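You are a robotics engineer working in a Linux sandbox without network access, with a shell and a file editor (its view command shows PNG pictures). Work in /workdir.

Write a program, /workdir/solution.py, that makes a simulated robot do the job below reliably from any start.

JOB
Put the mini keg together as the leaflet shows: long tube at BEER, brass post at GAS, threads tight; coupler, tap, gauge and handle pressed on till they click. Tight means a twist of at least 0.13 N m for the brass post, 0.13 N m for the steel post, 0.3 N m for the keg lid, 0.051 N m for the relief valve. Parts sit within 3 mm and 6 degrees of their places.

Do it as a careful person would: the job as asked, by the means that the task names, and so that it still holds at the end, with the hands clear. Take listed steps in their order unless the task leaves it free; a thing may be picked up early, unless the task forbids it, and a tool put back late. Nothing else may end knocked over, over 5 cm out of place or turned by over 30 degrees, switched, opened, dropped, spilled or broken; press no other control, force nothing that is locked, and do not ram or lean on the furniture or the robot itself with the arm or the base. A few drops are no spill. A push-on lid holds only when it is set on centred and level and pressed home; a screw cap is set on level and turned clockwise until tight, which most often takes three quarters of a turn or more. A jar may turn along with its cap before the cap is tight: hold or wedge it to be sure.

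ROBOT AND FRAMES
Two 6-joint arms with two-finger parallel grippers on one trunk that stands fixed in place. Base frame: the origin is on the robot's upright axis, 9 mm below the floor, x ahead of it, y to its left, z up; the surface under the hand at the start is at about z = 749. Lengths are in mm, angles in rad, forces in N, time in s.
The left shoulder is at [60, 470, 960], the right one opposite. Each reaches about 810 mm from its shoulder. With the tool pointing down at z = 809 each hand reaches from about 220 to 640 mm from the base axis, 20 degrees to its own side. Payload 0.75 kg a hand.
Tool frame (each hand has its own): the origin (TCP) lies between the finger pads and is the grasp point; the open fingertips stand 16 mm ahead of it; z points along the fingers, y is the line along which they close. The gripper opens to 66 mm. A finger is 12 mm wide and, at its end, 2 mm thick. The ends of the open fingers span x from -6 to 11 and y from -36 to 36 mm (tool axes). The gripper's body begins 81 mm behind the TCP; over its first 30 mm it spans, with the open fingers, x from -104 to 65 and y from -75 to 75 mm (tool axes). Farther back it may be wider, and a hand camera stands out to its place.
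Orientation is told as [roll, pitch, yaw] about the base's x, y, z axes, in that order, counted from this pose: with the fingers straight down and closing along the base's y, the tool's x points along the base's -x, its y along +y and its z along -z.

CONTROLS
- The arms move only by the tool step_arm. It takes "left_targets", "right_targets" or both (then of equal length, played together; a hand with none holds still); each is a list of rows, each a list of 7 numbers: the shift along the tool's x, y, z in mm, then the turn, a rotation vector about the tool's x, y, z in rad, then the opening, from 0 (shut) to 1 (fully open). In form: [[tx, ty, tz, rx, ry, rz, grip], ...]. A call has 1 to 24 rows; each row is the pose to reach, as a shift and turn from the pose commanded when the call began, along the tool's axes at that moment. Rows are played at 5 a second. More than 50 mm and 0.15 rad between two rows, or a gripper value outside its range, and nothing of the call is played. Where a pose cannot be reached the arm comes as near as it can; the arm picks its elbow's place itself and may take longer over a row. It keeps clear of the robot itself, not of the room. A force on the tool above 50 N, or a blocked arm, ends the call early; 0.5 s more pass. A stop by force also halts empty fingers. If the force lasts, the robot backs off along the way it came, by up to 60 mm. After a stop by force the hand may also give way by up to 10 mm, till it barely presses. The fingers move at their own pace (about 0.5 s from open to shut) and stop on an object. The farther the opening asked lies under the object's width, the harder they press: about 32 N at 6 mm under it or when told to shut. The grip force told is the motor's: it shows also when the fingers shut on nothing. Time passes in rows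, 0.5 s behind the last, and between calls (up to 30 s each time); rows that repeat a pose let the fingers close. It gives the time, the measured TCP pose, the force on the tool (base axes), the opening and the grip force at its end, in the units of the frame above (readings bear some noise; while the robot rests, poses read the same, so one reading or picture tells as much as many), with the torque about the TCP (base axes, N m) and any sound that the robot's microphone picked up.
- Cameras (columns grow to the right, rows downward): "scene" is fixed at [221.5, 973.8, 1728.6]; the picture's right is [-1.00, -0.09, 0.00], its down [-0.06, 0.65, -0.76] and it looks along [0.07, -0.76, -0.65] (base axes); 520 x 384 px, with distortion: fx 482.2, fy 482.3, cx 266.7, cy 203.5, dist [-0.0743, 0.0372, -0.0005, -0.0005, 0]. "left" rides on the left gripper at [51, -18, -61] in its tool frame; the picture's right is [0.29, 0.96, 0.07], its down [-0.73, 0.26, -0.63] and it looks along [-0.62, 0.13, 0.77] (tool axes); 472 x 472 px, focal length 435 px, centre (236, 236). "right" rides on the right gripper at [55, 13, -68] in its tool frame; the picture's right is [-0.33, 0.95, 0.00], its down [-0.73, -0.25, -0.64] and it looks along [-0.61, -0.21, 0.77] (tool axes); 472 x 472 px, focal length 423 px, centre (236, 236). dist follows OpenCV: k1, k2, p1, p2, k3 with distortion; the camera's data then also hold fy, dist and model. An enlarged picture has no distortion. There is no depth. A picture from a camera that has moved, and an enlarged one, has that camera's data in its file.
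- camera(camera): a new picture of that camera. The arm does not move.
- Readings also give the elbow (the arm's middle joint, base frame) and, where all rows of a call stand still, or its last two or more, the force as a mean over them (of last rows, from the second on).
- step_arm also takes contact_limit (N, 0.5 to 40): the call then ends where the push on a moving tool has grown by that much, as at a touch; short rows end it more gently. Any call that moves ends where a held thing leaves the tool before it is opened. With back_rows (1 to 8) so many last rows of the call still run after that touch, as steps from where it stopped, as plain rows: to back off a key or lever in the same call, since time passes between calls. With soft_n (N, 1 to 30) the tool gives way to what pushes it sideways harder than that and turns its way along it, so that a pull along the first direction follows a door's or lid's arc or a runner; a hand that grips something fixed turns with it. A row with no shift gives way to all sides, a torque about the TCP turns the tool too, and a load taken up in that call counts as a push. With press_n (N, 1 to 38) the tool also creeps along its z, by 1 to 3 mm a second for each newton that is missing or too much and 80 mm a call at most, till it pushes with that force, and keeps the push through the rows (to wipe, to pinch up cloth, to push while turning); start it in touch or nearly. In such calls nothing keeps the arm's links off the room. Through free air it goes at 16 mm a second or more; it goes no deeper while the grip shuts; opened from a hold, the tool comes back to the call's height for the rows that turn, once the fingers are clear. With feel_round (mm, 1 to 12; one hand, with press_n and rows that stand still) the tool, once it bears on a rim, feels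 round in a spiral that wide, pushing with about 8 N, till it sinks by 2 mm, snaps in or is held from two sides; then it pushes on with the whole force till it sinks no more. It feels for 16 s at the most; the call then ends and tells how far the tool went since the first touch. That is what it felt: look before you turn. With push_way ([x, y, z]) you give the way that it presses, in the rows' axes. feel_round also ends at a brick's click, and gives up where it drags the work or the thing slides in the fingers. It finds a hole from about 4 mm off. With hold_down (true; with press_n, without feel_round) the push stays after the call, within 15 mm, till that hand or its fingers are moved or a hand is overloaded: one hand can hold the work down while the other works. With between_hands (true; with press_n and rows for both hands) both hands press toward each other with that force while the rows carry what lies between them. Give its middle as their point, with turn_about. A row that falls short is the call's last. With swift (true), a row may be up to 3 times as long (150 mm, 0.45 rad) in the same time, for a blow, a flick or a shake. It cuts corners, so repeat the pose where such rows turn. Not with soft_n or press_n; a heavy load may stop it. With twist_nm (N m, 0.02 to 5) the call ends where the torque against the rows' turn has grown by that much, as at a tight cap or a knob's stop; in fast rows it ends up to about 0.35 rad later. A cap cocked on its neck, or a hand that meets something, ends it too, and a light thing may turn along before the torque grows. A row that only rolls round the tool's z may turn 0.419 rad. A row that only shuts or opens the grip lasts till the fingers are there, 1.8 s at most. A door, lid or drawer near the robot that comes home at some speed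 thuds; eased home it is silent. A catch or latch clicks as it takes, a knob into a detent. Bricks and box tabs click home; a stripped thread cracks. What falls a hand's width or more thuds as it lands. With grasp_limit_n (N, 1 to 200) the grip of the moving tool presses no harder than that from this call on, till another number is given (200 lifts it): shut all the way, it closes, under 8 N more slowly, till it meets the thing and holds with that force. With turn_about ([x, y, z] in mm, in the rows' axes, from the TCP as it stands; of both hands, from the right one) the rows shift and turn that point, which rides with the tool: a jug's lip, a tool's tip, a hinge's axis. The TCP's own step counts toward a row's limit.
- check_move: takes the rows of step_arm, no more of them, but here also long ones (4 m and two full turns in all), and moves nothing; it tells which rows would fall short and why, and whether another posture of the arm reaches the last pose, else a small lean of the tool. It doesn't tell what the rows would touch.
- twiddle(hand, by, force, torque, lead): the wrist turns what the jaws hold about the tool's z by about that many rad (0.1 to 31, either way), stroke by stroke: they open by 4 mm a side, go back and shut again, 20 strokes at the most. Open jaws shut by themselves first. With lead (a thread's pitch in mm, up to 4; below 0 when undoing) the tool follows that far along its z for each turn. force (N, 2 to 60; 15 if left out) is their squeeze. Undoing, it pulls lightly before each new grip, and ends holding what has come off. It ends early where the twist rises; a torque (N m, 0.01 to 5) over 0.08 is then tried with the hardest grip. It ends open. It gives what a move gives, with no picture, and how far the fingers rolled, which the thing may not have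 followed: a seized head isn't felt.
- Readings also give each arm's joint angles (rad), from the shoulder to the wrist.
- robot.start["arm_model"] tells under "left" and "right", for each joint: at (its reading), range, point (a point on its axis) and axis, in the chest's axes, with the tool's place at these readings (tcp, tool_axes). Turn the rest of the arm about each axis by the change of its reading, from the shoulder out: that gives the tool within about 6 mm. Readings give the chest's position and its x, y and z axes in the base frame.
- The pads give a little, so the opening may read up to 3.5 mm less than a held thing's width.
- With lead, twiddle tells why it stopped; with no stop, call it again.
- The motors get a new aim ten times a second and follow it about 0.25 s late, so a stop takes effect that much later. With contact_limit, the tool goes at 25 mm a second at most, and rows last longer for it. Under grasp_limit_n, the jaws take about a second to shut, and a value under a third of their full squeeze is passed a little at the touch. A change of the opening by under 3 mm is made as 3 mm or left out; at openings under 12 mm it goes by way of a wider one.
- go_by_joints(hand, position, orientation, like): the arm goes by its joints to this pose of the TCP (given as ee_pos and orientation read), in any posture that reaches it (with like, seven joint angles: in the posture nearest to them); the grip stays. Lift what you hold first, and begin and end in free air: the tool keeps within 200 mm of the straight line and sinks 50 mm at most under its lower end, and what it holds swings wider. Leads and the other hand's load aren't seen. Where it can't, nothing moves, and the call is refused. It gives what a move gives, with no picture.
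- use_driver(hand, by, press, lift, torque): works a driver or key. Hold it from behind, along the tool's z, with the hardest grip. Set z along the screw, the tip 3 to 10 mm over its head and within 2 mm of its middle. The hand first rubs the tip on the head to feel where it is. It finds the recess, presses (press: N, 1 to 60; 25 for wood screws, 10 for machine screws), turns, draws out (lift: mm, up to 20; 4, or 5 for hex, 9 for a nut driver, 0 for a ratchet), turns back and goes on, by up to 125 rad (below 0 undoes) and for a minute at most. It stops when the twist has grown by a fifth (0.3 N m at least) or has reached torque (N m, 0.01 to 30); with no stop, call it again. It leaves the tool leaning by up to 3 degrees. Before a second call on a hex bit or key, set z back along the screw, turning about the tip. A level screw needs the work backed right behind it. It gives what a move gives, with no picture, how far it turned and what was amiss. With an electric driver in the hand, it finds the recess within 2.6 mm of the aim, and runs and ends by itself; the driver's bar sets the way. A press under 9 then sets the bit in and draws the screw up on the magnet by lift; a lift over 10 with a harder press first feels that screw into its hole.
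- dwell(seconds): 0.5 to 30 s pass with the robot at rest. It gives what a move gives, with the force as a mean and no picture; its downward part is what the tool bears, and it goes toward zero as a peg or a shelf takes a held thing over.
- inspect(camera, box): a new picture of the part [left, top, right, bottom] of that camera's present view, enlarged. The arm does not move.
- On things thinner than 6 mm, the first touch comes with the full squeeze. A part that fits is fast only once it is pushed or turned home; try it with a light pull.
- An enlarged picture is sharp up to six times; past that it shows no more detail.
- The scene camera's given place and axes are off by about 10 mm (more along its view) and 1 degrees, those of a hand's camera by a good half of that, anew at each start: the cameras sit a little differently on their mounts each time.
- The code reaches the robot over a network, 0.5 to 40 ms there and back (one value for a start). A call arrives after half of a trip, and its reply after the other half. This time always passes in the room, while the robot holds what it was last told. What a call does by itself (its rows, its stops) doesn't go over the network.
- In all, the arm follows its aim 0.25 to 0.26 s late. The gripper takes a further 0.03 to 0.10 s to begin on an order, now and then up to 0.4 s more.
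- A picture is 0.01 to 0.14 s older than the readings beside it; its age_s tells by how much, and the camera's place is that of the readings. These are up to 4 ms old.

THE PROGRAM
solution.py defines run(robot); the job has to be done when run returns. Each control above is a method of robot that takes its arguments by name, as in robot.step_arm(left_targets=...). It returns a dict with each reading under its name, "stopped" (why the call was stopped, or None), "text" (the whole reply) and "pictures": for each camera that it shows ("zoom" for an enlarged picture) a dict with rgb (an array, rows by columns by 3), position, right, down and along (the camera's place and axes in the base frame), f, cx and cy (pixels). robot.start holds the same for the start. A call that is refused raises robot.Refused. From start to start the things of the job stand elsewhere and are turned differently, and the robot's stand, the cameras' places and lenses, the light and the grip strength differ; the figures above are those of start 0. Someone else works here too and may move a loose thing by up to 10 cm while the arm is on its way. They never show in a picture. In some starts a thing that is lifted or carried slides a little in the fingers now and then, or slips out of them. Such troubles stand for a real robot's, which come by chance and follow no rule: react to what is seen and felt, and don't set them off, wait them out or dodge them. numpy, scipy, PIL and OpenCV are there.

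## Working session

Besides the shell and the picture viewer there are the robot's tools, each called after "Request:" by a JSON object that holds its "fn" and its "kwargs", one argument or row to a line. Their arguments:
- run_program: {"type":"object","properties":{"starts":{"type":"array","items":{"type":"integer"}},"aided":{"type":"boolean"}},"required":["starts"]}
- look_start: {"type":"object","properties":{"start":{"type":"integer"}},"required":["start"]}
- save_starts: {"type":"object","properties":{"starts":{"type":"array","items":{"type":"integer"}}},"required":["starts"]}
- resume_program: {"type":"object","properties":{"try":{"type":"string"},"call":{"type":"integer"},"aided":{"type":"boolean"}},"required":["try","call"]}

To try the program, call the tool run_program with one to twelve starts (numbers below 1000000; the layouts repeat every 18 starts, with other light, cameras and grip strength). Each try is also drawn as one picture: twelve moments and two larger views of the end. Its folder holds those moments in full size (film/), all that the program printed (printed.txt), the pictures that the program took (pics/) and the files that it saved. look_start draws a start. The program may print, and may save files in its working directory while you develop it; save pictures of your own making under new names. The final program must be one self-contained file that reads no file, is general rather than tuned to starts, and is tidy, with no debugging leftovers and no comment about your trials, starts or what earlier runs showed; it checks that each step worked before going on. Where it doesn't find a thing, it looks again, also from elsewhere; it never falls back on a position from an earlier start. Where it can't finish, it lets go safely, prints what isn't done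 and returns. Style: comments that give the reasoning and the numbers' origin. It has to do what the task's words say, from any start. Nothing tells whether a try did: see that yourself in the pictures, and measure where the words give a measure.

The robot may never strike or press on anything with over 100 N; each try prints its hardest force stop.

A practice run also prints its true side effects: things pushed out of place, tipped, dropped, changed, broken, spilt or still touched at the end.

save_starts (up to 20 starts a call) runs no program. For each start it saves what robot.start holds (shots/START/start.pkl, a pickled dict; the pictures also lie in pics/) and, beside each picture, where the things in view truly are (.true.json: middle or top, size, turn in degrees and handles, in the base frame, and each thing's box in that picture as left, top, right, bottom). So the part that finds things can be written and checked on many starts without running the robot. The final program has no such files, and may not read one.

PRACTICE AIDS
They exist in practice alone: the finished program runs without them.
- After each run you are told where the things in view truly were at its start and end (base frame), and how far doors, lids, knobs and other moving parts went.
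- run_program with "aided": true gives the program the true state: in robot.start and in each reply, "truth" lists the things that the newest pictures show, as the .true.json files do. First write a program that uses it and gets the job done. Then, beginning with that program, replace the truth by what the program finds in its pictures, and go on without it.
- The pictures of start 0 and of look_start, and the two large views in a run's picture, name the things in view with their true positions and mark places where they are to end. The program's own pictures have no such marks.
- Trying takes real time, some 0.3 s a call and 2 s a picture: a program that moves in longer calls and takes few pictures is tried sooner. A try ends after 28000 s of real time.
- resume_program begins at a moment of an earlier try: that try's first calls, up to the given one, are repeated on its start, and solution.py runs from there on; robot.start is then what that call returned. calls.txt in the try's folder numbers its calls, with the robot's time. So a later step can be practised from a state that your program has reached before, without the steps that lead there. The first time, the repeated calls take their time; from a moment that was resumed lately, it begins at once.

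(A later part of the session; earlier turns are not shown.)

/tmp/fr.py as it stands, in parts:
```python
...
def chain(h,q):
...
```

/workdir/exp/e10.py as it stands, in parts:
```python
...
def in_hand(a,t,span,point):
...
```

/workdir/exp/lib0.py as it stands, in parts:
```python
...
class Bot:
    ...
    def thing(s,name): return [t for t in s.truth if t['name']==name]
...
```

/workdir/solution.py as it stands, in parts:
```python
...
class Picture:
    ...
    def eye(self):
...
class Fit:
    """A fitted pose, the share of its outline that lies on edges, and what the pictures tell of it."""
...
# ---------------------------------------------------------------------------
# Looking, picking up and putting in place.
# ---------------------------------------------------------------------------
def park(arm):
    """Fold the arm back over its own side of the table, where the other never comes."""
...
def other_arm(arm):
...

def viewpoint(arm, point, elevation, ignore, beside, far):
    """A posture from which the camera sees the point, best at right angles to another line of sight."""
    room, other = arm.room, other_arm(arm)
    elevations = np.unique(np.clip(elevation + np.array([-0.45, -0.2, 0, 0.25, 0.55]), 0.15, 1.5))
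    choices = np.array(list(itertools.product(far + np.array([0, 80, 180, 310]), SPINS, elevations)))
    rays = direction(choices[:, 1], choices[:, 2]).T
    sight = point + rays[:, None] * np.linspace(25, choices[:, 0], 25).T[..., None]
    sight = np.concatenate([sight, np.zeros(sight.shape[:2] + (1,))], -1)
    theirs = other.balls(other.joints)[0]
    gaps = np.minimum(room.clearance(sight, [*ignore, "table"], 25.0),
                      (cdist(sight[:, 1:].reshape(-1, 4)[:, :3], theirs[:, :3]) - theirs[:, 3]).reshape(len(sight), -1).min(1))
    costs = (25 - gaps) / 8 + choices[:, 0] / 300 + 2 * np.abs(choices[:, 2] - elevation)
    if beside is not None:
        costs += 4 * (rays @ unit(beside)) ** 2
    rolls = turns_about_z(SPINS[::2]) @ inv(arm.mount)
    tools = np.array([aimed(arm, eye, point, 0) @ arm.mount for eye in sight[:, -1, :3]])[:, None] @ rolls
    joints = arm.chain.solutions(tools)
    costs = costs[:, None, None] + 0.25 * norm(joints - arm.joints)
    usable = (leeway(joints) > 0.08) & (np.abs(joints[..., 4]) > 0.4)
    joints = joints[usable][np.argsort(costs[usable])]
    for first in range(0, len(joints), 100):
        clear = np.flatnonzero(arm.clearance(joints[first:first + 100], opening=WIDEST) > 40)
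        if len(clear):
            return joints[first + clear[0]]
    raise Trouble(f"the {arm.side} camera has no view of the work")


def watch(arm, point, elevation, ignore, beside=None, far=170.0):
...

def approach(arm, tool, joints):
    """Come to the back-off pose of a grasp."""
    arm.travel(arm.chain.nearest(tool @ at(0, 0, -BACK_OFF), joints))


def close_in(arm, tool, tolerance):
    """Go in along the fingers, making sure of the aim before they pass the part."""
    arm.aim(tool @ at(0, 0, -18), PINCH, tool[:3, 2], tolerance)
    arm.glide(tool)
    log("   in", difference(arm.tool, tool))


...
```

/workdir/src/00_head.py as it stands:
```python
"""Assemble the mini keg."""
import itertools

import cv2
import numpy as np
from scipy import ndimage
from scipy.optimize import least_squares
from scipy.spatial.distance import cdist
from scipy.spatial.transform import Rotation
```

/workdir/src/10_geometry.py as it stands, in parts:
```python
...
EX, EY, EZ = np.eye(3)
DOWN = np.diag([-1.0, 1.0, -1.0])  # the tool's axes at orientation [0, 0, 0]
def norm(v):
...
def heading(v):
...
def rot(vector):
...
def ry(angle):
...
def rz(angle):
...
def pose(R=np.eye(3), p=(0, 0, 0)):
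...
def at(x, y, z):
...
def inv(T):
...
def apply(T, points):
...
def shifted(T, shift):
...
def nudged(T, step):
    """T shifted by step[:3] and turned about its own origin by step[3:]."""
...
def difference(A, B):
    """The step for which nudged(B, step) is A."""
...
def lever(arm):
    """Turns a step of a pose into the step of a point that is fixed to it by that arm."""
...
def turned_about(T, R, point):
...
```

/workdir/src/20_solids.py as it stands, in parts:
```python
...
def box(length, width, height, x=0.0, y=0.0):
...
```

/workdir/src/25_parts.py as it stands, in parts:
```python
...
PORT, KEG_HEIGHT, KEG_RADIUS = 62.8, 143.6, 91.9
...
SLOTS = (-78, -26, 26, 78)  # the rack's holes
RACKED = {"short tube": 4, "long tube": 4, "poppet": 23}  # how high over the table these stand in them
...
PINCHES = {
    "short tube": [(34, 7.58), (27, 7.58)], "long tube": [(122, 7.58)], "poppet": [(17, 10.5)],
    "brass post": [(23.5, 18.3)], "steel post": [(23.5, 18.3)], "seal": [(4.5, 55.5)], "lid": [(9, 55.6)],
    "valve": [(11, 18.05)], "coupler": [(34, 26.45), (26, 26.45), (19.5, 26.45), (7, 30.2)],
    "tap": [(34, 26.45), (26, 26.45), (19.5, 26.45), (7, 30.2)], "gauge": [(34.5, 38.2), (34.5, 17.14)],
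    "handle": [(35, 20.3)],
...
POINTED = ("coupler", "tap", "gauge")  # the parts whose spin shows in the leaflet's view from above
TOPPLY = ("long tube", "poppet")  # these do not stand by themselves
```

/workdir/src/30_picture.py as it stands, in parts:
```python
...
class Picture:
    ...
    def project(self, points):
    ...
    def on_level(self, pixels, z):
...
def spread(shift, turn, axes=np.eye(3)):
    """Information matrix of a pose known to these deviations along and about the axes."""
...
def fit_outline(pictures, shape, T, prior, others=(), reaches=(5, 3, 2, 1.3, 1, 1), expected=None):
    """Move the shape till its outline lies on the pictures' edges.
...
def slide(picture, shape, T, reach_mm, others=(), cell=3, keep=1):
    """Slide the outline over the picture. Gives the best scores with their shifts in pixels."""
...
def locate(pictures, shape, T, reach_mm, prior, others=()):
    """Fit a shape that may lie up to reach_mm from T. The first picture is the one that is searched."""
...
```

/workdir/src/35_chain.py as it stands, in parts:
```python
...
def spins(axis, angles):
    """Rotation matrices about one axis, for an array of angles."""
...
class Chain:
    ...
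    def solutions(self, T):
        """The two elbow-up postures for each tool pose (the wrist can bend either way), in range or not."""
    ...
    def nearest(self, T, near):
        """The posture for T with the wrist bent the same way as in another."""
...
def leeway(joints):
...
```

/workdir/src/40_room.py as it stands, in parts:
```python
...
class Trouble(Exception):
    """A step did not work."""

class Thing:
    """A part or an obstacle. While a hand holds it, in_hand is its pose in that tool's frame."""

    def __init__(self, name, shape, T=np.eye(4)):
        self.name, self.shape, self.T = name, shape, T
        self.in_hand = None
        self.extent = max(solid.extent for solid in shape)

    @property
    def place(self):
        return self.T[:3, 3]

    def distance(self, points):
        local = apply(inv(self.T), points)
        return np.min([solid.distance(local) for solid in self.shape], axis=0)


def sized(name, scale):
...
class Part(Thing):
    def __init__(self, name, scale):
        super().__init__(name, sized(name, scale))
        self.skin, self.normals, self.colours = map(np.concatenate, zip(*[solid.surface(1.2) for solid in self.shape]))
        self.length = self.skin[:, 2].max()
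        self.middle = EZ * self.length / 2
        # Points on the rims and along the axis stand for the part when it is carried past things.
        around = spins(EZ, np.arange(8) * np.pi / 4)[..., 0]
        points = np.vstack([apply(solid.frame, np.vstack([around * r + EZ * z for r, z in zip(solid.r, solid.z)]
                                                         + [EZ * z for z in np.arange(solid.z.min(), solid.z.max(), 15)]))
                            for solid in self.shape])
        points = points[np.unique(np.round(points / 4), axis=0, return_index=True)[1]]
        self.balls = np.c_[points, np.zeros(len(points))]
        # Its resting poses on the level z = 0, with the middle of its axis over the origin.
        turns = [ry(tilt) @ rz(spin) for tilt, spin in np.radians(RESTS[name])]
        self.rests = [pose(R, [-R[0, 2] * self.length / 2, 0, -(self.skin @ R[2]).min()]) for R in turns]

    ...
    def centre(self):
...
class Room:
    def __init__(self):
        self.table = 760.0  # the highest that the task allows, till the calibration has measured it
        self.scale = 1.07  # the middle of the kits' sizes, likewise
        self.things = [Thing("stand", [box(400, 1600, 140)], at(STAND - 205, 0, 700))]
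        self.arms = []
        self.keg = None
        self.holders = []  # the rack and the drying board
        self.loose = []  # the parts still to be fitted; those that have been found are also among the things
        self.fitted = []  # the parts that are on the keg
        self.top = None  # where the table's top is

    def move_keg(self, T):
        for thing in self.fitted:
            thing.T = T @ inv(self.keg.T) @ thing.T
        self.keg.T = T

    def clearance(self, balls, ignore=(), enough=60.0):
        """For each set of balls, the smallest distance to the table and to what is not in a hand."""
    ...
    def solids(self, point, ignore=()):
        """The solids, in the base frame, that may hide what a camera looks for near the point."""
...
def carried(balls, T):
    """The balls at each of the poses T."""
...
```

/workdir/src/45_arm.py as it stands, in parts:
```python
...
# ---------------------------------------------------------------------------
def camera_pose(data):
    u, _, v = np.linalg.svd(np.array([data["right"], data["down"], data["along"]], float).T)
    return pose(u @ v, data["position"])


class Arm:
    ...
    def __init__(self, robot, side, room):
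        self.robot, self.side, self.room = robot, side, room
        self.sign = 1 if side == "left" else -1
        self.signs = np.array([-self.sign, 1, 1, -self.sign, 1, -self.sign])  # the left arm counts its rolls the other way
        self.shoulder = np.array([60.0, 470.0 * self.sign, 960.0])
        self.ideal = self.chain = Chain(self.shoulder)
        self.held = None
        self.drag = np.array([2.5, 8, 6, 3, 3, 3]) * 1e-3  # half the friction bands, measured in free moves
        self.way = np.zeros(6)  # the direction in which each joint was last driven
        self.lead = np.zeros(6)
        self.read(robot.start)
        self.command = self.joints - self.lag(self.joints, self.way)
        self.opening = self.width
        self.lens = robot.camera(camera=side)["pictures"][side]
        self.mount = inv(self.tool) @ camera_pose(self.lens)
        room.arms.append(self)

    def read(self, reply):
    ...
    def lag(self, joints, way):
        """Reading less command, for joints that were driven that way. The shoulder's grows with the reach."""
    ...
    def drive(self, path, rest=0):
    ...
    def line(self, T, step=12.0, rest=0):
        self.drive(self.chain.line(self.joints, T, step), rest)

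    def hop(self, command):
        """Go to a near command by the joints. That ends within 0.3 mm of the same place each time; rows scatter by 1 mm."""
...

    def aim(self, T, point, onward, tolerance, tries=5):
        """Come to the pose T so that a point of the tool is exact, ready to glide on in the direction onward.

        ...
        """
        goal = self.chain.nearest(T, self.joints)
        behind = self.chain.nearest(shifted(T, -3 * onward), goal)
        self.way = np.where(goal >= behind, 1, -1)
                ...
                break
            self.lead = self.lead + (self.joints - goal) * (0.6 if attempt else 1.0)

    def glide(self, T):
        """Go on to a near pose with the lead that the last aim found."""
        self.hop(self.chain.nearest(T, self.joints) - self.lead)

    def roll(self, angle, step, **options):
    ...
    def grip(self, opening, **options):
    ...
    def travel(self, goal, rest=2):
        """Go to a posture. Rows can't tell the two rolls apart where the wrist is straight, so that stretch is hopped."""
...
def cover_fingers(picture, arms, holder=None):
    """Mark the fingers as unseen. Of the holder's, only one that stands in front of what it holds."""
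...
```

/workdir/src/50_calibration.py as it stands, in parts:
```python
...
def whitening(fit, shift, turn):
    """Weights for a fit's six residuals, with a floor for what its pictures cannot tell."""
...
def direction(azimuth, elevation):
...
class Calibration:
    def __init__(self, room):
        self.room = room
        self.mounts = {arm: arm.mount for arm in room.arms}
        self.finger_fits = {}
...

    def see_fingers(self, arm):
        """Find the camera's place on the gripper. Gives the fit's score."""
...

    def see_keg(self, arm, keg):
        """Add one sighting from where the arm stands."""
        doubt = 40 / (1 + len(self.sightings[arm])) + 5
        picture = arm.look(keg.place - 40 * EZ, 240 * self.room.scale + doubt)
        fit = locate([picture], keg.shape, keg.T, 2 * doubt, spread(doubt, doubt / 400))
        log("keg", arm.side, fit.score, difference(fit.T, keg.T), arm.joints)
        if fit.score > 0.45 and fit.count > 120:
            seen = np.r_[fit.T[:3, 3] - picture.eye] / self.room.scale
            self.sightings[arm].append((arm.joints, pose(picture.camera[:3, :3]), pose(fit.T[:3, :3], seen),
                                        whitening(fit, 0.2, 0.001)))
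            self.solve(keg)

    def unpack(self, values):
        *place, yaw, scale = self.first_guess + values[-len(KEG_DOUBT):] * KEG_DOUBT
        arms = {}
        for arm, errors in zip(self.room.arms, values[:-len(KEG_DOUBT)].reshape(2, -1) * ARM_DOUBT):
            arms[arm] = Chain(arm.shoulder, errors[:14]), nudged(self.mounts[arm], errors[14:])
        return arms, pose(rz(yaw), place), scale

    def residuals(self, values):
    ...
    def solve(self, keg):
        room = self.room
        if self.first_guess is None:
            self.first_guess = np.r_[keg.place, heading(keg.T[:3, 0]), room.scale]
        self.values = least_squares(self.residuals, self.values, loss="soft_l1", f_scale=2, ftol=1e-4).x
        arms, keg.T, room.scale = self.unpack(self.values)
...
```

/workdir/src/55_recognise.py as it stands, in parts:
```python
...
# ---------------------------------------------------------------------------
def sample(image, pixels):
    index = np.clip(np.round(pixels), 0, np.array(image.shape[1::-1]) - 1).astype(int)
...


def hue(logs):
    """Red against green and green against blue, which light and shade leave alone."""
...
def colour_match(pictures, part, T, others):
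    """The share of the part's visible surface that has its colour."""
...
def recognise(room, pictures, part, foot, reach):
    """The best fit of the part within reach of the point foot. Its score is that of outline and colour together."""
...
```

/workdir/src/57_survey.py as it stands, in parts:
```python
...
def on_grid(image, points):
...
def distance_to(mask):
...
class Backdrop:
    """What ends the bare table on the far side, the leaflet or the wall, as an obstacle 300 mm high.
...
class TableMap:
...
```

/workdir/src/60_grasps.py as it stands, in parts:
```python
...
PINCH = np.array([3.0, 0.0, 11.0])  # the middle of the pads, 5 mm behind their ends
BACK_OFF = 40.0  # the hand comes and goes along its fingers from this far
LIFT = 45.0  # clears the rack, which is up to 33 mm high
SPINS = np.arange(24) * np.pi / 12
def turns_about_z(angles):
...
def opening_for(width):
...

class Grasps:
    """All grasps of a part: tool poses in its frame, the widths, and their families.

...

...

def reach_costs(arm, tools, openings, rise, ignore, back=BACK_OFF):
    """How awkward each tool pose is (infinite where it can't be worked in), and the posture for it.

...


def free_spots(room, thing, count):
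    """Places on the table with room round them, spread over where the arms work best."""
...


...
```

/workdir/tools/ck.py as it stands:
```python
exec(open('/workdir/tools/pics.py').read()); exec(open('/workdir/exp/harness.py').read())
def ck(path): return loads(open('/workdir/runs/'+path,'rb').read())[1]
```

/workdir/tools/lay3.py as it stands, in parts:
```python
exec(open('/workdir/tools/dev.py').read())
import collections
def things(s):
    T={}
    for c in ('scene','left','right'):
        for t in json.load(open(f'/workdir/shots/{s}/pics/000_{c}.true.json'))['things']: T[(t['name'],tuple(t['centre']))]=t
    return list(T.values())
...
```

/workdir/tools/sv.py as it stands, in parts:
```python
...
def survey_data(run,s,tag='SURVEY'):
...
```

```bash
cd /workdir && cat >> src/55_recognise.py <<'E'


def spot_keg(room, picture):
    """The best fit of the keg anywhere in a picture: first the round body, then the heading, by the yellow ring."""
    body, top = room.keg.shape[:1], room.keg.place[2]
    level = spread([30, 30, 30], [0.04, 0.04, 0.15])
    starts = []
    for place in picture.on_level(list(itertools.product(*np.outer(picture.size, np.linspace(0.1, 0.9, 5)))), top):
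        for score, shift in slide(picture, body, at(*place), 70, cell=7):
            starts.append((score, at(*picture.on_level(picture.project(place) + shift, top))))
    around = spins(EZ, np.arange(12) * np.pi / 6)[..., 0]
    ring = (around * 15.2 - PORT * EX) * room.scale
    yellow = hue(picture.logs)[..., 1] * picture.free
    best = Fit(room.keg.T)
    for _, T in sorted(starts, key=lambda start: -start[0])[:4]:
        T = fit_outline([picture], body, T, level, (), (12, 9, 6, 4, 3, 2, 1.3)).T
        T = max((T @ pose(rz(yaw)) for yaw in np.arange(0, 2 * np.pi, 0.03)),
                key=lambda turned: sample(yellow, picture.project(apply(turned, ring))).mean())
        fit = fit_outline([picture], room.keg.shape, T, level)
        rings = [np.percentile(sample(yellow, picture.project(apply(fit.T, ring * side))), 70) for side in (1, -1)]
        log("spot", fit.score, fit.count, rings)
        if rings[0] > rings[1] + 0.3 and fit.count > 100:
            best = max(best, fit, key=lambda fit: fit.score)
    return best
E
cat > /tmp/b.py <<'E'
exec(open('/workdir/tools/sv.py').read())
def log(*a): pass
for s in range(9):
    room,P=survey_data(32,s,'KEGVIEW'); true=room.keg.T; room.scale=1.07; room.keg.shape=sized('keg',1.07); room.keg.T=at(0,0,749+KEG_HEIGHT*1.07); o=[]
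    for p in P:
        t0=time.time(); f=spot_keg(room,p); o+=[round(f.score,2),int(f.count),difference(f.T,true)[:3].round(),round(difference(f.T,true)[5],2),'|']
    print(s,*o,round(time.time()-t0,1))
E
python3 /tmp/b.py
```

```text
0 0.67 252 [ 29.   2. -47.] 0.05 | 0.77 240 [ 10.  10. -25.] -0.01 | 0.3
1 0.77 305 [ 5. -1.  8.] 0.09 | 0.77 263 [10. 22. 15.] -0.03 | 0.3
2 0.72 267 [  8.  -3. -37.] -0.0 | 0.69 173 [ 22.  -7. -51.] 0.05 | 0.3
3 0.79 309 [-17. -17.  36.] -0.04 | 0.71 295 [-19. -12.  12.] 0.02 | 0.3
4 0.71 273 [ -1.  -5. -17.] 0.02 | 0.74 250 [20. 17. -3.] 0.01 | 0.3
5 0.0 0 [-317. -147.    8.] 1.82 | 0.72 264 [ -6. -16.  -1.] -0.04 | 0.3
6 0.79 274 [-17.   5.   2.] 0.03 | 0.67 234 [ 4. 24.  7.] 0.04 | 0.3
7 0.63 259 [ 5.  0. 11.] -0.01 | 0.57 310 [  9. -18.  -0.] 0.09 | 0.3
8 0.76 266 [-28. -20. -14.] 0.03 | 0.0 0 [-434.  135.   24.] -0.22 | 0.3
```

```bash
cd /workdir && grep -h -o "top_grasp([^)]*)" exp/e1[5-7].py exp/e2[01].py | sort | uniq -c; python3 - <<'E'
def sub(p,a,b):
    s=open(p).read(); assert a in s,(p,a); open(p,'w').write(s.replace(a,b))
sub('src/00_head.py','import itertools\n','import collections\nimport contextlib\nimport functools\nimport itertools\n')
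open('src/25_parts.py','a').write('''
# The leaflet's steps. Each seat has its x on the keg and three heights of the part's origin over the keg's top: where
# it first meets its seat, where the fingers let it go, and where it ends once it has dropped, been screwed or clicked.
Seat = collections.namedtuple("Seat", "name x entry loose home")
SEATS = [Seat("short tube", -PORT, 11.2, -5, -31.8), Seat("long tube", PORT, 11.2, -99, -130.1),
         Seat("poppet", -PORT, 13.1, 7.5, 7.5), Seat("poppet", PORT, 13.1, 7.5, 7.5),
         Seat("brass post", -PORT, 33.5, 6.6, 2.3), Seat("steel post", PORT, 33.5, 6.6, 2.3),
         Seat("seal", 0, 16.9, 14, 0), Seat("lid", 0, 16.9, 9.5, 4.4), Seat("valve", 0, 28.4, 26.2, 21.4),
         Seat("coupler", -PORT, 34, 17.1, 16.3), Seat("tap", PORT, 34, 17.1, 16.3),
         Seat("gauge", -PORT, 70, 60, 59.4), Seat("handle", PORT, 70, 60, 59.4)]
# Threads: the twist that the job asks for (N m), the fingertips' height on the part, and the squeeze (N) for running it down.
THREADS = {"brass post": (0.13, 18, 10), "steel post": (0.13, 18, 10), "lid": (0.3, 3, 12), "valve": (0.051, 4, 6)}
''')
sub('src/45_arm.py','''        goal = self.chain.nearest(T, self.joints)
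        behind =''','''        goal = self.reach(T)
        behind =''')
sub('src/45_arm.py','''            self.lead = self.lead + (self.joints - goal) * (0.6 if attempt else 1.0)
''','''            if norm(miss) > 15:
                raise Trouble(f"something is in the {self.side} arm's way")
            self.lead = self.lead + np.clip(self.joints - goal, -0.02, 0.02) * (0.6 if attempt else 1.0)
''')
sub('src/45_arm.py','''        self.hop(self.chain.nearest(T, self.joints) - self.lead)
''','''        self.hop(self.reach(T) - self.lead)

    def haul(self, T):
        """Go to a near pose in any direction."""
        goal = self.reach(T)
        self.reverse(np.where(np.abs(goal - self.joints) > 0.004, np.sign(goal - self.joints), self.way))
        self.hop(goal - self.lead)

    def reverse(self, way):
        """Change the lead for joints that are now to be driven another way."""
        self.lead = self.lead + self.lag(self.joints, way) - self.lag(self.joints, self.way)
        self.way = way

    def levers(self, joints, point):
        """Each joint's torque (N m) for a newton that a point of the tool presses down with."""
        heights = carried(np.r_[point, 0][None], self.chain.tool(joints + 1e-3 * np.eye(7, 6)))[:, 0, 2]
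        return heights[6] - heights[:6]

    def bear(self, T, point, force):
        """Press straight down with a point of the tool, keeping the pose T but for its height.

        The joints are springs, so each is commanded on by its share of the load. A command that just lies
        deeper would load them unevenly, and tilt the tool and shove the keg.
        """
        goal = self.reach(shifted(T, EZ * (apply(self.tool, point) - apply(T, point))))
        levers = self.levers(goal, point)
        self.reverse(np.where(np.abs(levers) > 0.03, np.sign(levers), self.way))
        give = (self.joints - goal) * [0, 0, 0, 1, 1, 1]
        self.lead = self.lead + 0.5 * (give - np.clip(give, -0.008, 0.008))
        self.hop(goal - self.lead + force * levers / STIFFNESS)

    def relax(self):
        """Command the place where the arm is, so that it does not spring when it lets go."""
        self.way = np.zeros(6)
        self.lead = self.lag(self.joints, self.way)
        self.hop(self.joints - self.lead)
''')
sub('src/45_arm.py','''    def aim(self, T''','''    def reach(self, T):
        joints = self.chain.nearest(T, self.joints)
        if leeway(joints) < -0.06 or np.abs(joints - self.joints).max() > 1.5:
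            raise Trouble(f"the {self.side} arm does not reach the work")
        return joints

    def aim(self, T''')
sub('src/45_arm.py','def camera_pose(data):','STIFFNESS = np.array([70, 300, 300, 12, 45, 10])  # N m a radian, from the torques read against the joints\' lags\n\n\ndef camera_pose(data):')
sub('src/45_arm.py','''        self.drive(self.chain.line(self.joints, T, step), rest)
''','''        """Go straight toward the pose T, as far as the joints allow."""
        path = self.chain.line(self.joints, T, step)
        smooth = np.abs(np.diff(path, axis=0, prepend=[self.joints])).max(1) < 1.0
        self.drive(path[np.minimum.accumulate(smooth & (leeway(path) > -0.1))], rest)
''')
sub('src/45_arm.py','''        self.held = None
''','''        self.held = None
        self.engaged = False  # whether the fingers are round or on something
''')
# ---- calibration
s=open('src/50_calibration.py').read()
i,j=s.index('    def see_keg('),s.index('    def unpack(')
s=s[:i]+'''    def see_keg(self, arm, keg):
        """Add one sighting from where the arm stands. The first is searched for all over the picture."""
        sightings = self.sightings[arm]
        if sightings:
            doubt = 40 / len(sightings) + 5
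            picture = arm.look(keg.place - 40 * EZ, 240 * self.room.scale + doubt)
            fit = locate([picture], keg.shape, keg.T, 2 * doubt, spread(doubt, doubt / 400))
        else:
            picture = arm.look()
            fit = spot_keg(self.room, picture)
        log("keg", arm.side, fit.score, fit.count, difference(fit.T, keg.T))
        if fit.score > 0.5 and fit.count > 120:
            seen = pose(fit.T[:3, :3], (fit.T[:3, 3] - picture.eye) / self.room.scale)
            sightings.append((arm.joints, pose(picture.camera[:3, :3]), seen, whitening(fit, 0.2, 0.001)))
            if self.first_guess is None:
                self.first_guess = np.r_[fit.T[:2, 3], keg.place[2], heading(fit.T[:3, 0]), self.room.scale]
            self.solve(keg)

'''+s[j:]
s=s.replace('''        if self.first_guess is None:
            self.first_guess = np.r_[keg.place, heading(keg.T[:3, 0]), room.scale]
''','').replace('{arm: arm.mount for arm in room.arms}','{arm: arm.given_mount for arm in room.arms}')
open('src/50_calibration.py','w').write(s)
sub('src/45_arm.py','self.mount = inv(self.tool) @','self.mount = self.given_mount = inv(self.tool) @')
sub('src/40_room.py','''        self.arms = []
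        self.keg = None
''','''        self.keg = Thing("keg", sized("keg", self.scale), at(450, 0, 749 + KEG_HEIGHT * self.scale))  # till it is seen
        self.things.append(self.keg)
        # What may stand on a table that has not been surveyed: parts up to the long tube's height, and the leaflet behind.
        self.unknown = [Thing("parts", [box(700, 1500, 190)], at(540, 0, 760)), Thing("far", [box(300, 1500, 290)], at(760, 0, 760))]
        self.arms = []
''')
sub('src/40_room.py','''    def move_keg(self, T):''','''    @contextlib.contextmanager
    def unsurveyed(self):
        """Keep the arms high for a while."""
        self.things += self.unknown
        try:
            yield
        finally:
            self.forget(*self.unknown)

    def forget(self, *things):
        self.things = [thing for thing in self.things if thing not in things]

    def seat_pose(self, seat, height):
        return self.keg.T @ at(seat.x * self.scale, 0, height * self.scale)

    def move_keg(self, T):''')
# ---- grasps
s=open('src/60_grasps.py').read()
i,j=s.index('class Grasps:'),s.index('def reach_costs(')
s=s[:i]+'''def pinch_pose(height, spin, tilt, flip):
    R = rz(spin) @ ry(-tilt) @ DOWN @ rz(flip)
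    return pose(R, EZ * height - R @ PINCH)


@functools.lru_cache(maxsize=None)
def list_grasps(part, scale):
    """Rows of tool pose in the part's frame, width, family and cost.

    Grasps of a round part that differ only by a spin about its axis are one family.
    """
    rows = []
    choices = itertools.product(PINCHES[part.name], np.radians(np.arange(0, 121, 10)), (0, np.pi))
    for family, ((height, width), tilt, flip) in enumerate(choices, 1):
        near = part.skin[np.abs(part.skin[:, 2] - height * scale) < 45]
        for number, spin in enumerate(SPINS):
            T = pinch_pose(height * scale, spin, tilt, flip)
            # What the closing fingers, taken 1 mm wider, meet first must be the pinch, not a flange or a barb.
            x, y, z = apply(inv(T), near).T
            behind = 16 - z
            between = (behind > -1) & (x > -2.8 - 0.344 * behind) & (x < 9.3 + 0.2 * behind)
            if abs(2 * np.max((np.abs(y) - 0.05 * behind)[between], initial=0) + 0.3 - width * scale) < 1.2:
                cost = tilt * (3.0 if part.name in ("seal", "lid") else 0.05)  # flat parts are best taken from above
                rows.append((T, width * scale, family * len(SPINS) + number * (part.name in POINTED), cost))
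    return rows


class Grasps:
    """All grasps of a part. The one in which it is held, if it is, comes first."""

    def __init__(self, room, part):
        rows = list_grasps(part, room.scale)
        for arm in room.arms:
            if arm.held is part:
                turns = turns_about_z(SPINS[:1] if part.name in POINTED else SPINS)
                rows = [(turn @ inv(part.in_hand), arm.width, 0, 0.0) for turn in turns] + rows
        self.poses, self.widths, self.families, self.costs = map(np.array, zip(*rows))

    def best_of_family(self, costs):
        best = np.full(self.families.max() + 1, np.inf)
        np.minimum.at(best, self.families, costs)
        return best[self.families]


'''+s[j:s.index('def free_spots')]+'''def free_spots(room, part, count, keep_off=None):
    """Places on the table with room round them, spread over where the arms work best."""
    spots = np.array(list(itertools.product(np.arange(250, 570, 25), np.arange(-550, 551, 25), [room.table])))
    gaps = room.clearance(np.c_[spots + 5 * EZ, np.zeros(len(spots))][:, None], [part, "table"], 100.0)
    gaps = np.minimum(gaps, on_grid(distance_to(~room.top), spots) - 20)
    gaps = np.minimum(gaps, room.keg.distance(spots + 5 * EZ) - 25)
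    if keep_off is not None:
        gaps = np.minimum(gaps, keep_off(spots) - 40)
    spots, gaps = spots[gaps > 50], gaps[gaps > 50]
    merits, chosen = gaps - 0.1 * np.abs(spots[:, 1]), []
    while len(chosen) < count and np.isfinite(merits).any():
        chosen.append(spots[merits.argmax()])
        merits[norm(spots - chosen[-1]) < 130] = -np.inf
    return chosen


def table_poses(part, spots):
    """Poses in which a part can be put down at the spots, each with its extra cost."""
    yaws = turns_about_z(SPINS[::2])
    face = [part.name in POINTED, part.name in POINTED, 1]
    lying = sorted((rest for rest in part.rests if abs(rest[2, 2]) < 0.5), key=lambda rest: norm((rest - part.T)[2, :3] * face))
    poses = [(yaw @ rest, 1.0) for yaw in yaws for rest in lying[:1]]
    if part.name not in TOPPLY:
        slender = part.length > 4 * part.shape[0].r[2]
        poses += [(yaw, 2.0 if slender else 0.5) for yaw in (yaws if part.name in POINTED else yaws[:1])]
    return [(at(*spot) @ T, cost) for spot in spots for T, cost in poses]


def stopovers(room, part):
    """Poses in which a part can be put down to be taken anew."""
    found = table_poses(part, free_spots(room, part, 5))
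    if part.name not in TOPPLY + ("seal", "lid", "short tube"):
        # Beside the neck a level hand has room, as its body hangs over the keg's edge.
        found += [(room.keg.T @ at(0, side * 60 * room.scale, 0) @ T, cost + 0.5)
                  for side in (1, -1) for T, cost in table_poses(part, [np.zeros(3)])
                  if T[2, 2] > 0.9 and (side * T[1, 1] < 0.6 or part.name != "tap")]
    return found


class Move:
    """One arm's way with a part: the grasp, the pose to bring it to, and the postures at both ends."""

    def __init__(self, room, part, goals, rise, shunned):
        """Plan the first move of the cheapest way to one of the goals, which are poses with extra costs.

        Each mention of an arm and a grasp among the shunned makes the like of it dearer.
        """
        grasps = Grasps(room, part)

        def reach(T, height, wanted):
            costs, postures = np.full(wanted.shape, np.inf), np.zeros(wanted.shape + (6,))
            for side, arm in enumerate(room.arms):
                pick = wanted[side]
                if pick.any() and norm(T[:3, 3] - arm.shoulder) < 830 + part.length:
                    costs[side, pick], postures[side, pick] = reach_costs(
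                        arm, T @ grasps.poses[pick], opening_for(grasps.widths[pick]), height, [part])
            costs += grasps.costs
            return costs, postures, np.array([grasps.best_of_family(row) for row in costs])

        every = np.ones((2, len(grasps.poses)), bool)
        here, there, _ = reach(part.T, LIFT, every & (part.in_hand is None))
        here[[arm.held is part for arm in room.arms], 0] = 0
        for arm, grasp in shunned:
            here[room.arms.index(arm)] += 2.0 * (norm((grasps.poses - grasp)[:, :3, 2]) < 0.3)
        takeable = np.isfinite([grasps.best_of_family(row) for row in here])
        places, onward = goals, [cost for _, cost in goals]
        ends = [reach(T, rise, takeable) for T, _ in goals]
        if min(cost + (here + end[2]).min() for end, cost in zip(ends, onward)) > 6:
            stops = stopovers(room, part)
            places, onward = goals + stops, onward + [np.inf] * len(stops)
            ends = [reach(T, rise, every) for T, _ in goals] + [reach(T, LIFT, every) for T, _ in stops]
            for _ in range(2):  # up to two stopovers
                best = np.min([cost + end[2] for end, cost in zip(ends, onward)], axis=0)
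                onward[len(goals):] = [cost + (end[2] + best).min() for end, (_, cost) in zip(ends[len(goals):], stops)]
        totals = np.array([cost + here + end[2] for end, cost in zip(ends, onward)])
        end, side, first = np.unravel_index(totals.argmin(), totals.shape)
        self.cost = totals.min()
        if not np.isfinite(self.cost):
            raise Trouble(f"no grasp brings the {part.name} to its place")
        last = np.where(grasps.families == grasps.families[first], ends[end][0][side], np.inf).argmin()
        self.arm, self.final = room.arms[side], end < len(goals)
        self.grasp, self.width = grasps.poses[first], grasps.widths[first]
        self.target = places[end][0] @ grasps.poses[last] @ inv(self.grasp)
        self.postures = there[side, first], ends[end][1][side, last]
        log("plan", part.name, self.arm.side, self.cost, self.final, "tilt", np.arccos(-self.grasp[2, 2]), self.width, self.target[:3, 3], self.target[2, 2])
'''
open('src/60_grasps.py','w').write(s)
# ---- looking
s=open('src/65_handling.py').read()
look=s[:s.index('def approach(')].replace('Looking, picking up and putting in place.','Finding things: where to look from, and what to make of the pictures.').replace('[*ignore, "table"]','[*ignore, *room.unknown, "table"]')
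look=look.replace('def viewpoint(','''def arms_near(room, point):
    return sorted(room.arms, key=lambda arm: norm(arm.shoulder - point))


def free_arm(room, point):
    """The nearer arm with an empty hand, once the other is out of its way."""
    arm = next(arm for arm in arms_near(room, point) if not arm.held)
    park(other_arm(arm))
    return arm


def viewpoint(''')
open('src/62_looking.py','w').write(look+'''def calibrate(room):
    calibration, keg = Calibration(room), room.keg
    with room.unsurveyed():
        for arm in room.arms:
            park(arm)
            if calibration.see_fingers(arm) < 0.5:
                watch(arm, np.array([350, 300 * arm.sign, room.table]), 1.3, [], far=400)  # against another background
                calibration.see_fingers(arm)
        for arm in room.arms:
            for x, y, elevation in ((450, 0, 1.0), (380, -150, 1.2), (380, 150, 1.2), (550, 0, 1.3), (450, 330, 1.1), (450, -330, 1.1)):
                if not calibration.sightings[arm]:
                    guess = np.array([x, y, keg.place[2]]) if calibration.first_guess is None else keg.place + [0, y / 6, 0]
                    watch(arm, guess, elevation, [keg], far=430)
                    calibration.see_keg(arm, keg)
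            if not calibration.sightings[arm]:
                raise Trouble("the keg is not found")
            for joints in calibration.views(arm, keg, 12):
                with contextlib.suppress(Trouble):
                    arm.travel(joints)
                    calibration.see_keg(arm, keg)
            park(arm)
    misfit = calibration.residuals(calibration.values).std()  # about 0.8 when all is well
    log("cal", room.scale, room.table, keg.place, misfit, [len(s) for s in calibration.sightings.values()])
    if misfit > 1.8 or min(map(len, calibration.sightings.values())) < 9:
        raise Trouble("the views of the keg disagree")


def refit_keg(room, pictures, reach=8.0):
    """Follow the keg, which slides a little when it is worked on. Gives whether it was seen."""
    keg = room.keg
    fit = locate(pictures, keg.shape, keg.T, reach, spread([reach, reach, 0.01], [1e-4, 1e-4, reach / 100]),
                 room.solids(keg.place, [keg]))
    log("  keg", fit.score, fit.count, difference(fit.T, keg.T)[[0, 1, 5]])
    if fit.score > 0.5:
        room.move_keg(pose(rz(heading(fit.T[:3, 0])), np.r_[fit.T[:2, 3], keg.place[2]]))
    return fit.score > 0.5


def find_keg(room):
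    """Look at the keg where it was; if it is not there, search from farther and farther."""
    keg, beside = room.keg, None
    for far in (280, 400, 450, 500):
        arm = free_arm(room, keg.place)
        watch(arm, keg.place, 1.1, [keg, *room.fitted], beside, far)
        picture = arm.look(keg.place, far)
        beside = (picture.eye - keg.place) * [1, 1, 0]
        fit = spot_keg(room, picture)
        if fit.score > 0.4:
            room.move_keg(pose(rz(heading(fit.T[:3, 0])), picture.on_level(picture.project(fit.T[:3, 3]), keg.place[2])))
        if refit_keg(room, [picture]):
            return
    raise Trouble("the keg is not found")


def close_ups(room, point, span, ignore, far):
    """Two pictures of a place, from directions as different as can be."""
    arm, pictures = free_arm(room, point), []
    for _ in range(2):
        watch(arm, point, 0.9, ignore, pictures[0].eye - point if pictures else None, far)
        pictures.append(arm.look(point, span))
    return pictures


def allot(missing, finds):
    """Give each missing part the best fit of its kind that no better fit overlaps."""
    chosen = {}
    for name, fit in sorted(finds, key=lambda find: -find[1].score):
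        part = next((part for part in missing if part.name == name and part not in chosen), None)
        if part and not any(overlap(part, fit.T, other, theirs.T) for other, theirs in chosen.items()):
            chosen[part] = fit
    return chosen


def overlap(part, T, other, theirs):
    return cdist(apply(T, part.skin[::20]), apply(theirs, other.skin[::20])).min(1).mean() < 9 or (
        cdist(apply(T, part.skin[::20]), apply(theirs, other.skin[::20])).min(0).mean() < 9)


def survey(room):
    """Map the table, and find the loose parts whose places are not known."""
    pictures = []
    for arm in room.arms:
        park(arm)
    with room.unsurveyed():
        for arm in room.arms:
            for x, y in ((330, 540), (330, 320), (330, 100), (600, 100), (600, 320), (600, 540)):
                scatter = np.r_[room.chance.uniform(-40, 40, 2), 0]  # another survey sees behind other things
                watch(arm, np.array([x, y * arm.sign, room.table]) + scatter, 1.5, room.things, far=430)
                pictures.append(arm.look())
            park(arm)
        plan = TableMap(room, pictures)
        room.forget(*room.holders, room.backdrop, *(part for part in room.loose if not on_grid(plan.covered | plan.by_keg, part.centre)))
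        room.top, room.backdrop = plan.top, Thing("backdrop", [Backdrop(plan.behind)], at(0, 0, room.table))
        room.holders = list(filter(plan.find_holder, (Thing(name, sized(name, room.scale)) for name in ("rack", "board"))))
        room.things += [room.backdrop, *room.holders]
        # Each spot is the point under it, how far round it to search, and the picture's middle height and span.
        spots = []
        for holder in room.holders:
            places, look = (SLOTS, (7, 75, 190)) if holder.name == "rack" else ((-66, 0, 66), (36, 20, 140))
            spots += [(apply(holder.T, EX * x * room.scale), *look) for x in places]
        spots += [(foot, 30, 15, 140) for foot in plan.spots()]
        spots += [(apply(room.keg.T, 55 * direction(angle, 0)), 40, 15, 160) for angle in SPINS[3::6]]
        missing = [part for part in room.loose if part not in room.things]
        finds, chosen = [], {}
        for foot, reach, height, span in spots:
            sure = [part for part, fit in chosen.items() if fit.score > SURE]
            if len(sure) == len(missing):
                break
            with contextlib.suppress(Trouble):
                views = close_ups(room, foot + EZ * height, span, room.loose + room.holders, 320)
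                log("SPOT", foot.tolist(), reach)
                for part in {part.name: part for part in missing}.values():
                    fit = recognise(room, views, part, foot, reach)
                    if fit.score > LIKELY and not any(overlap(part, fit.T, other, other.T)
                                                      for other in room.loose + room.fitted if other not in missing):
                        log("   ", part.name, fit.score, np.array(fit.parts), apply(fit.T, part.middle))
                        finds.append((part.name, fit))
            chosen = allot(missing, finds)
    for part, fit in chosen.items():
        log("found", part.name, fit.score, apply(fit.T, part.middle), fit.T[2, :3])
        part.T = fit.T
        room.things.append(part)


def examine(room, part):
    """Measure a loose part's pose from near by. Gives whether it is where it was."""
    foot = np.r_[part.centre[:2], room.keg.place[2] if part.centre[2] > room.keg.place[2] else room.table]
    pictures = close_ups(room, part.centre, part.length + 70, [part], 170 + part.length / 2)
    fit = recognise(room, pictures, part, foot, 7 if part.name in RACKED and part.T[2, 2] > 0.9 else 22)
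    log("examine", part.name, fit.score, np.array(getattr(fit, "parts", 0)), difference(fit.T, part.T)[:3], fit.T[2, :3])
    if fit.score > LIKELY:
        part.T = fit.T
    else:
        room.forget(part)
    return fit.score > LIKELY
''')
sub('src/40_room.py','''        self.top = None  # where the table's top is
''','''        self.top = self.backdrop = None  # where the table's top is, and what stands behind it
        self.chance = np.random.default_rng(0)
''')
sub('src/55_recognise.py','def sample(','LIKELY, SURE = 0.3, 0.45\n\n\ndef sample(')
E
cat > src/65_handling.py <<'E'
# ---------------------------------------------------------------------------
# Picking up, carrying and putting down.
# ---------------------------------------------------------------------------
def approach(arm, tool, joints, opening, back=BACK_OFF):
    """Come to the back-off pose of a grasp."""
    park(other_arm(arm))
    arm.opening = opening
    arm.travel(arm.chain.nearest(tool @ at(0, 0, -back), joints))


def close_in(arm, tool, tolerance=0.8):
    """Go in along the fingers, making sure of the aim before they pass the part."""
    arm.engaged = True
    arm.aim(tool @ at(0, 0, -18), PINCH, tool[:3, 2], tolerance)
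    arm.glide(tool)
    log("   in", difference(arm.tool, tool)[:3])
    if norm(apply(arm.tool, PINCH) - apply(tool, PINCH)) > 6:
        raise Trouble(f"something is in the {arm.side} fingers' way")


def squeeze(arm, width, name, force=200):
    """Shut the fingers on something of that width. The soft seal is held by squashing it 4 mm."""
    arm.grip(width - 4 if name == "seal" else 0, grasp_limit_n=force)
    log("squeeze", name, arm.width, width)
    if not -6 < arm.width - width < 3.5:
        raise Trouble(f"the fingers missed the {name}")


def let_go(arm, back=BACK_OFF):
    """Open the fingers and draw them back."""
    width, holding = arm.width, arm.held is not None
    if holding:
        arm.held.in_hand = arm.held = None
        for play in (-2, 2.5):  # ease off, then let it settle between the fingers: a quick release flicks a light part
            if width + play > arm.opening:
                arm.grip(width + play)
    if holding or arm.opening < width - 2:
        arm.grip(opening_for(width - 2))
    arm.engaged = False
    arm.line(arm.tool @ at(0, 0, -back), 8, 1)


def pick_up(room, part, move):
    arm = move.arm
    approach(arm, part.T @ move.grasp, move.postures[0], opening_for(move.width))
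    # It may have been moved meanwhile.
    picture = arm.look(apply(part.T @ move.grasp, PINCH), 100)
    fit = locate([picture], part.shape, part.T, 5, spread([1, 1, 0.3], [0.01, 0.01, 0.03]), room.solids(part.centre, [part]))
    log("relook", fit.score, fit.count, difference(fit.T, part.T))
    if fit.score < 0.28 or norm(apply(fit.T, part.middle) - part.centre) > 4:
        raise Trouble(f"the {part.name} is no longer where it was")
    part.T = fit.T
    close_in(arm, part.T @ move.grasp)
    squeeze(arm, move.width, part.name)
    part.in_hand, arm.held = inv(arm.tool) @ part.T, part
    part.in_hand[1, 3] -= apply(part.in_hand, EZ * apply(inv(part.in_hand), PINCH)[2])[1]  # the fingers centre it
    arm.line(shifted(arm.tool, EZ * LIFT), 8)
    arm.engaged = False


def lower(arm, tool, point, beyond):
    """Glide down to a pose, keeping a point of the tool on its line, and on by up to beyond till something holds it up."""
    goal, correction, wanted = apply(tool, point), np.zeros(3), np.inf
    for count in range(30):
        miss = apply(arm.tool, point) - goal
        # Sticking joints alone can hold the arm back by 4 mm, so it takes more to be believed where no seat is due.
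        if miss[2] < 0.5 - beyond or miss[2] - wanted > (2.5 if miss[2] < 1.5 else 5):
            break
        if count and norm(miss[:2]) > 0.5:
            correction = np.clip(correction - 0.7 * miss * [1, 1, 0], -2, 2)
        wanted = min(wanted, miss[2]) - np.clip(min(miss[2], wanted), 2, 2 if miss[2] - wanted > 2.5 else 5 if count < 5 else 20)
        arm.glide(shifted(tool, correction + EZ * wanted))
        log("   lower", apply(arm.tool, point) - goal, wanted, arm.force)
    return apply(arm.tool, point)[2] - goal[2]


def fit_in_hand(room, arm, pictures):
    """Measure how the part sits in the fingers, where it may have slid or swung about the pinch."""
    part, pinch = arm.held, apply(arm.tool, PINCH)
    others = room.solids(part.place, [part])
    for picture in pictures:
        cover_fingers(picture, room.arms, arm)
    best = Fit(part.T)
    for swung in (0, 0.2, -0.2, 0.4, -0.4, 0.6, -0.6, 0.8, -0.8):
        T = turned_about(part.T, rot(arm.tool[:3, 1] * swung), pinch)
        pivot = lever(pinch - T[:3, 3])
        fit = locate(pictures, part.shape, T, 10, pivot.T @ spread([2, 0.7, 2], [0.03, 0.06, 0.03], arm.tool[:3, :3]) @ pivot, others)
        if fit.score > best.score + 0.03:
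            best = fit
        if best.score > 0.45:
            break
    log("  in hand", best.score, best.count, colour_match(pictures, part, best.T, others), difference(best.T, part.T), apply(inv(room.keg.T), best.T[:3, 3]) / room.scale)
    if best.score < 0.2 or part.name == "seal" and colour_match(pictures, part, best.T, others) < 0.3:
        raise Lost(f"the {part.name} is not seen in the fingers")
    part.T, part.in_hand = best.T, inv(arm.tool) @ best.T


def keg_views(room, watcher, point, span):
    """A close picture of a point on the keg from each hand, the watcher's first, both set right by the keg itself."""
    keg = room.keg
    wide, near = [[arm.look(middle, size) for arm in (watcher, other_arm(watcher))]
                  for middle, size in (((point + keg.place) / 2, 230), (point, span))]
    if not refit_keg(room, wide):
        raise Trouble("the keg is no longer where it was")
    for pair in zip(wide, near):
        # What is left of a camera's error shifts keg and part alike, so the keg tells it.
        own = fit_outline(pair, keg.shape, keg.T, spread(0.5, 0.002), room.solids(keg.place, [keg]), (5, 3, 2, 1.3, 1))
        for picture in pair if own.score > 0.5 else ():
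            picture.camera = keg.T @ inv(own.T) @ picture.camera
    return near


def put_down(room, part, move):
    arm = move.arm
    arm.travel(arm.chain.nearest(shifted(move.target, EZ * 30) @ inv(part.in_hand), move.postures[1]))
    pictures = [arm.look(part.centre, part.length + 50)]
    if abs(move.target[2, 2]) > 0.9:  # to be stood up it has to be upright, which one camera tells poorly
        with contextlib.suppress(Trouble):
            watch(other_arm(arm), part.centre, 0.5, [part], pictures[0].eye - part.centre)
            pictures.append(other_arm(arm).look(part.centre, part.length + 50))
    fit_in_hand(room, arm, pictures)
    tool = workable(arm, move.target, 10)
    arm.engaged = True
    arm.aim(shifted(tool, EZ * 8), PINCH, -EZ, 2.0)
    lower(arm, tool, PINCH, 3)
    let_go(arm)


def workable(arm, target, rise):
    """The tool pose that brings the held part to the target, if the hand still fits there."""
    tool = target @ inv(arm.held.in_hand)
    joints = np.array([arm.reach(shifted(tool, EZ * height)) for height in (0, rise)])
    if arm.clearance(joints, [other_arm(arm)], opening_for(arm.width - 2)).min() < -1:
        raise Trouble(f"the {arm.held.name} has slid too far in the fingers")
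    return tool


def bring(room, part, goals, rise):
    """Get the part into a hand that can take it to one of the goals. Gives that last move."""
    for _ in range(6):
        if part.in_hand is None and not (part in room.things and (part.perched or examine(room, part))):
            find_keg(room)
            survey(room)
            if not (part in room.things and examine(room, part)):
                raise Trouble(f"the {part.name} is not found")
        part.perched = False
        move = Move(room, part, goals(), rise, part.shunned)
        if part.in_hand is None:
            part.shunned.append((move.arm, move.grasp))
            pick_up(room, part, move)
            part.shunned.pop()
        if move.final:
            return move
        put_down(room, part, move)
    raise Trouble(f"the {part.name} gets no nearer to its place")


def drag(room, thing, pinches, target, riders=()):
    """Slide and turn an upright thing toward the target, as far as one grasp allows."""
    way = difference(target, thing.T)
    count = int(max(norm(way[:3]) / 15, abs(way[5]) / 0.2)) + 1
    stations = [nudged(thing.T, way * share) for share in np.arange(1, count + 1) / count]
    grasps, widths = map(np.array, zip(*pinches))
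    options = []
    for arm in room.arms:
        costs, postures = reach_costs(arm, thing.T @ grasps, opening_for(widths), 0, [] if riders else [thing], 30)
        costs += 2 + 2 * grasps[:, 2, 2]  # from above, a turn is the wrist's alone
        for index in np.flatnonzero(np.isfinite(costs)):
            path = np.vstack([postures[index], arm.chain.solutions(stations @ grasps[index])[:, int(postures[index, 4] < 0)]])
            fine = (leeway(path[1:]) > 0.1) & (np.abs(path[1:, 4]) > 0.4) & (np.abs(np.diff(path, axis=0)).max(1) < 0.6)
            steps = np.minimum.accumulate(fine).sum()
            options.append((costs[index] + 6 * (1 - steps / count), steps, arm, index, path))
    for _, steps, arm, index, path in sorted(options, key=lambda option: option[0]):
        if steps and arm.clearance(path[:steps + 1], [thing, *riders, other_arm(arm)], opening_for(widths[index])).min() > 2:
            break
    else:
        raise Trouble(f"no grasp moves the {thing.name}")
    log("drag", thing.name, arm.side, way, steps, count, "tilt", np.arccos(-grasps[index][2, 2]))
    approach(arm, thing.T @ grasps[index], path[0], opening_for(widths[index]), 30)
    if not refit_keg(room, [arm.look()], 3):
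        raise Trouble("the keg is no longer where it was")
    close_in(arm, thing.T @ grasps[index])
    squeeze(arm, widths[index], thing.name, 200 if riders else 12)
    start = arm.tool
    for share in np.arange(1, steps + 1) / count:
        # The keg is heavier than the payload, so it stays on the table; a slight pull upward eases it along.
        arm.haul(shifted(nudged(thing.T, way * share), EZ * (4 if riders else 0)) @ inv(thing.T) @ start)
        log("   haul", difference(arm.tool, nudged(thing.T, way * share) @ inv(thing.T) @ start), arm.force, arm.torque)
    arm.relax()
    moved = arm.tool @ inv(start) @ thing.T
    let_go(arm, 30)
    return pose(rz(heading(moved[:3, 0])), np.r_[moved[:2, 3], thing.place[2]])
E
python3 - <<'E'
def sub(p,a,b):
    s=open(p).read(); assert a in s,(p,a); open(p,'w').write(s.replace(a,b))
sub('/workdir/src/40_room.py','class Thing:','''class Lost(Trouble):
    """A part is not in the fingers as it should be."""


class Thing:''')
sub('/workdir/src/40_room.py','''        self.middle = EZ * self.length / 2
''','''        self.middle = EZ * self.length / 2
        self.shunned = []  # the arms and grasps that failed to pick it up
        self.perched = False  # whether it was just seen sitting wrongly on its seat
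''')
E
```

```text
      2 top_grasp(L,t,5,18*s)
      2 top_grasp(L,t,5,55.6*s)
      1 top_grasp(a,t,tip_z,width,q5=-2.85,yaw=None)
```

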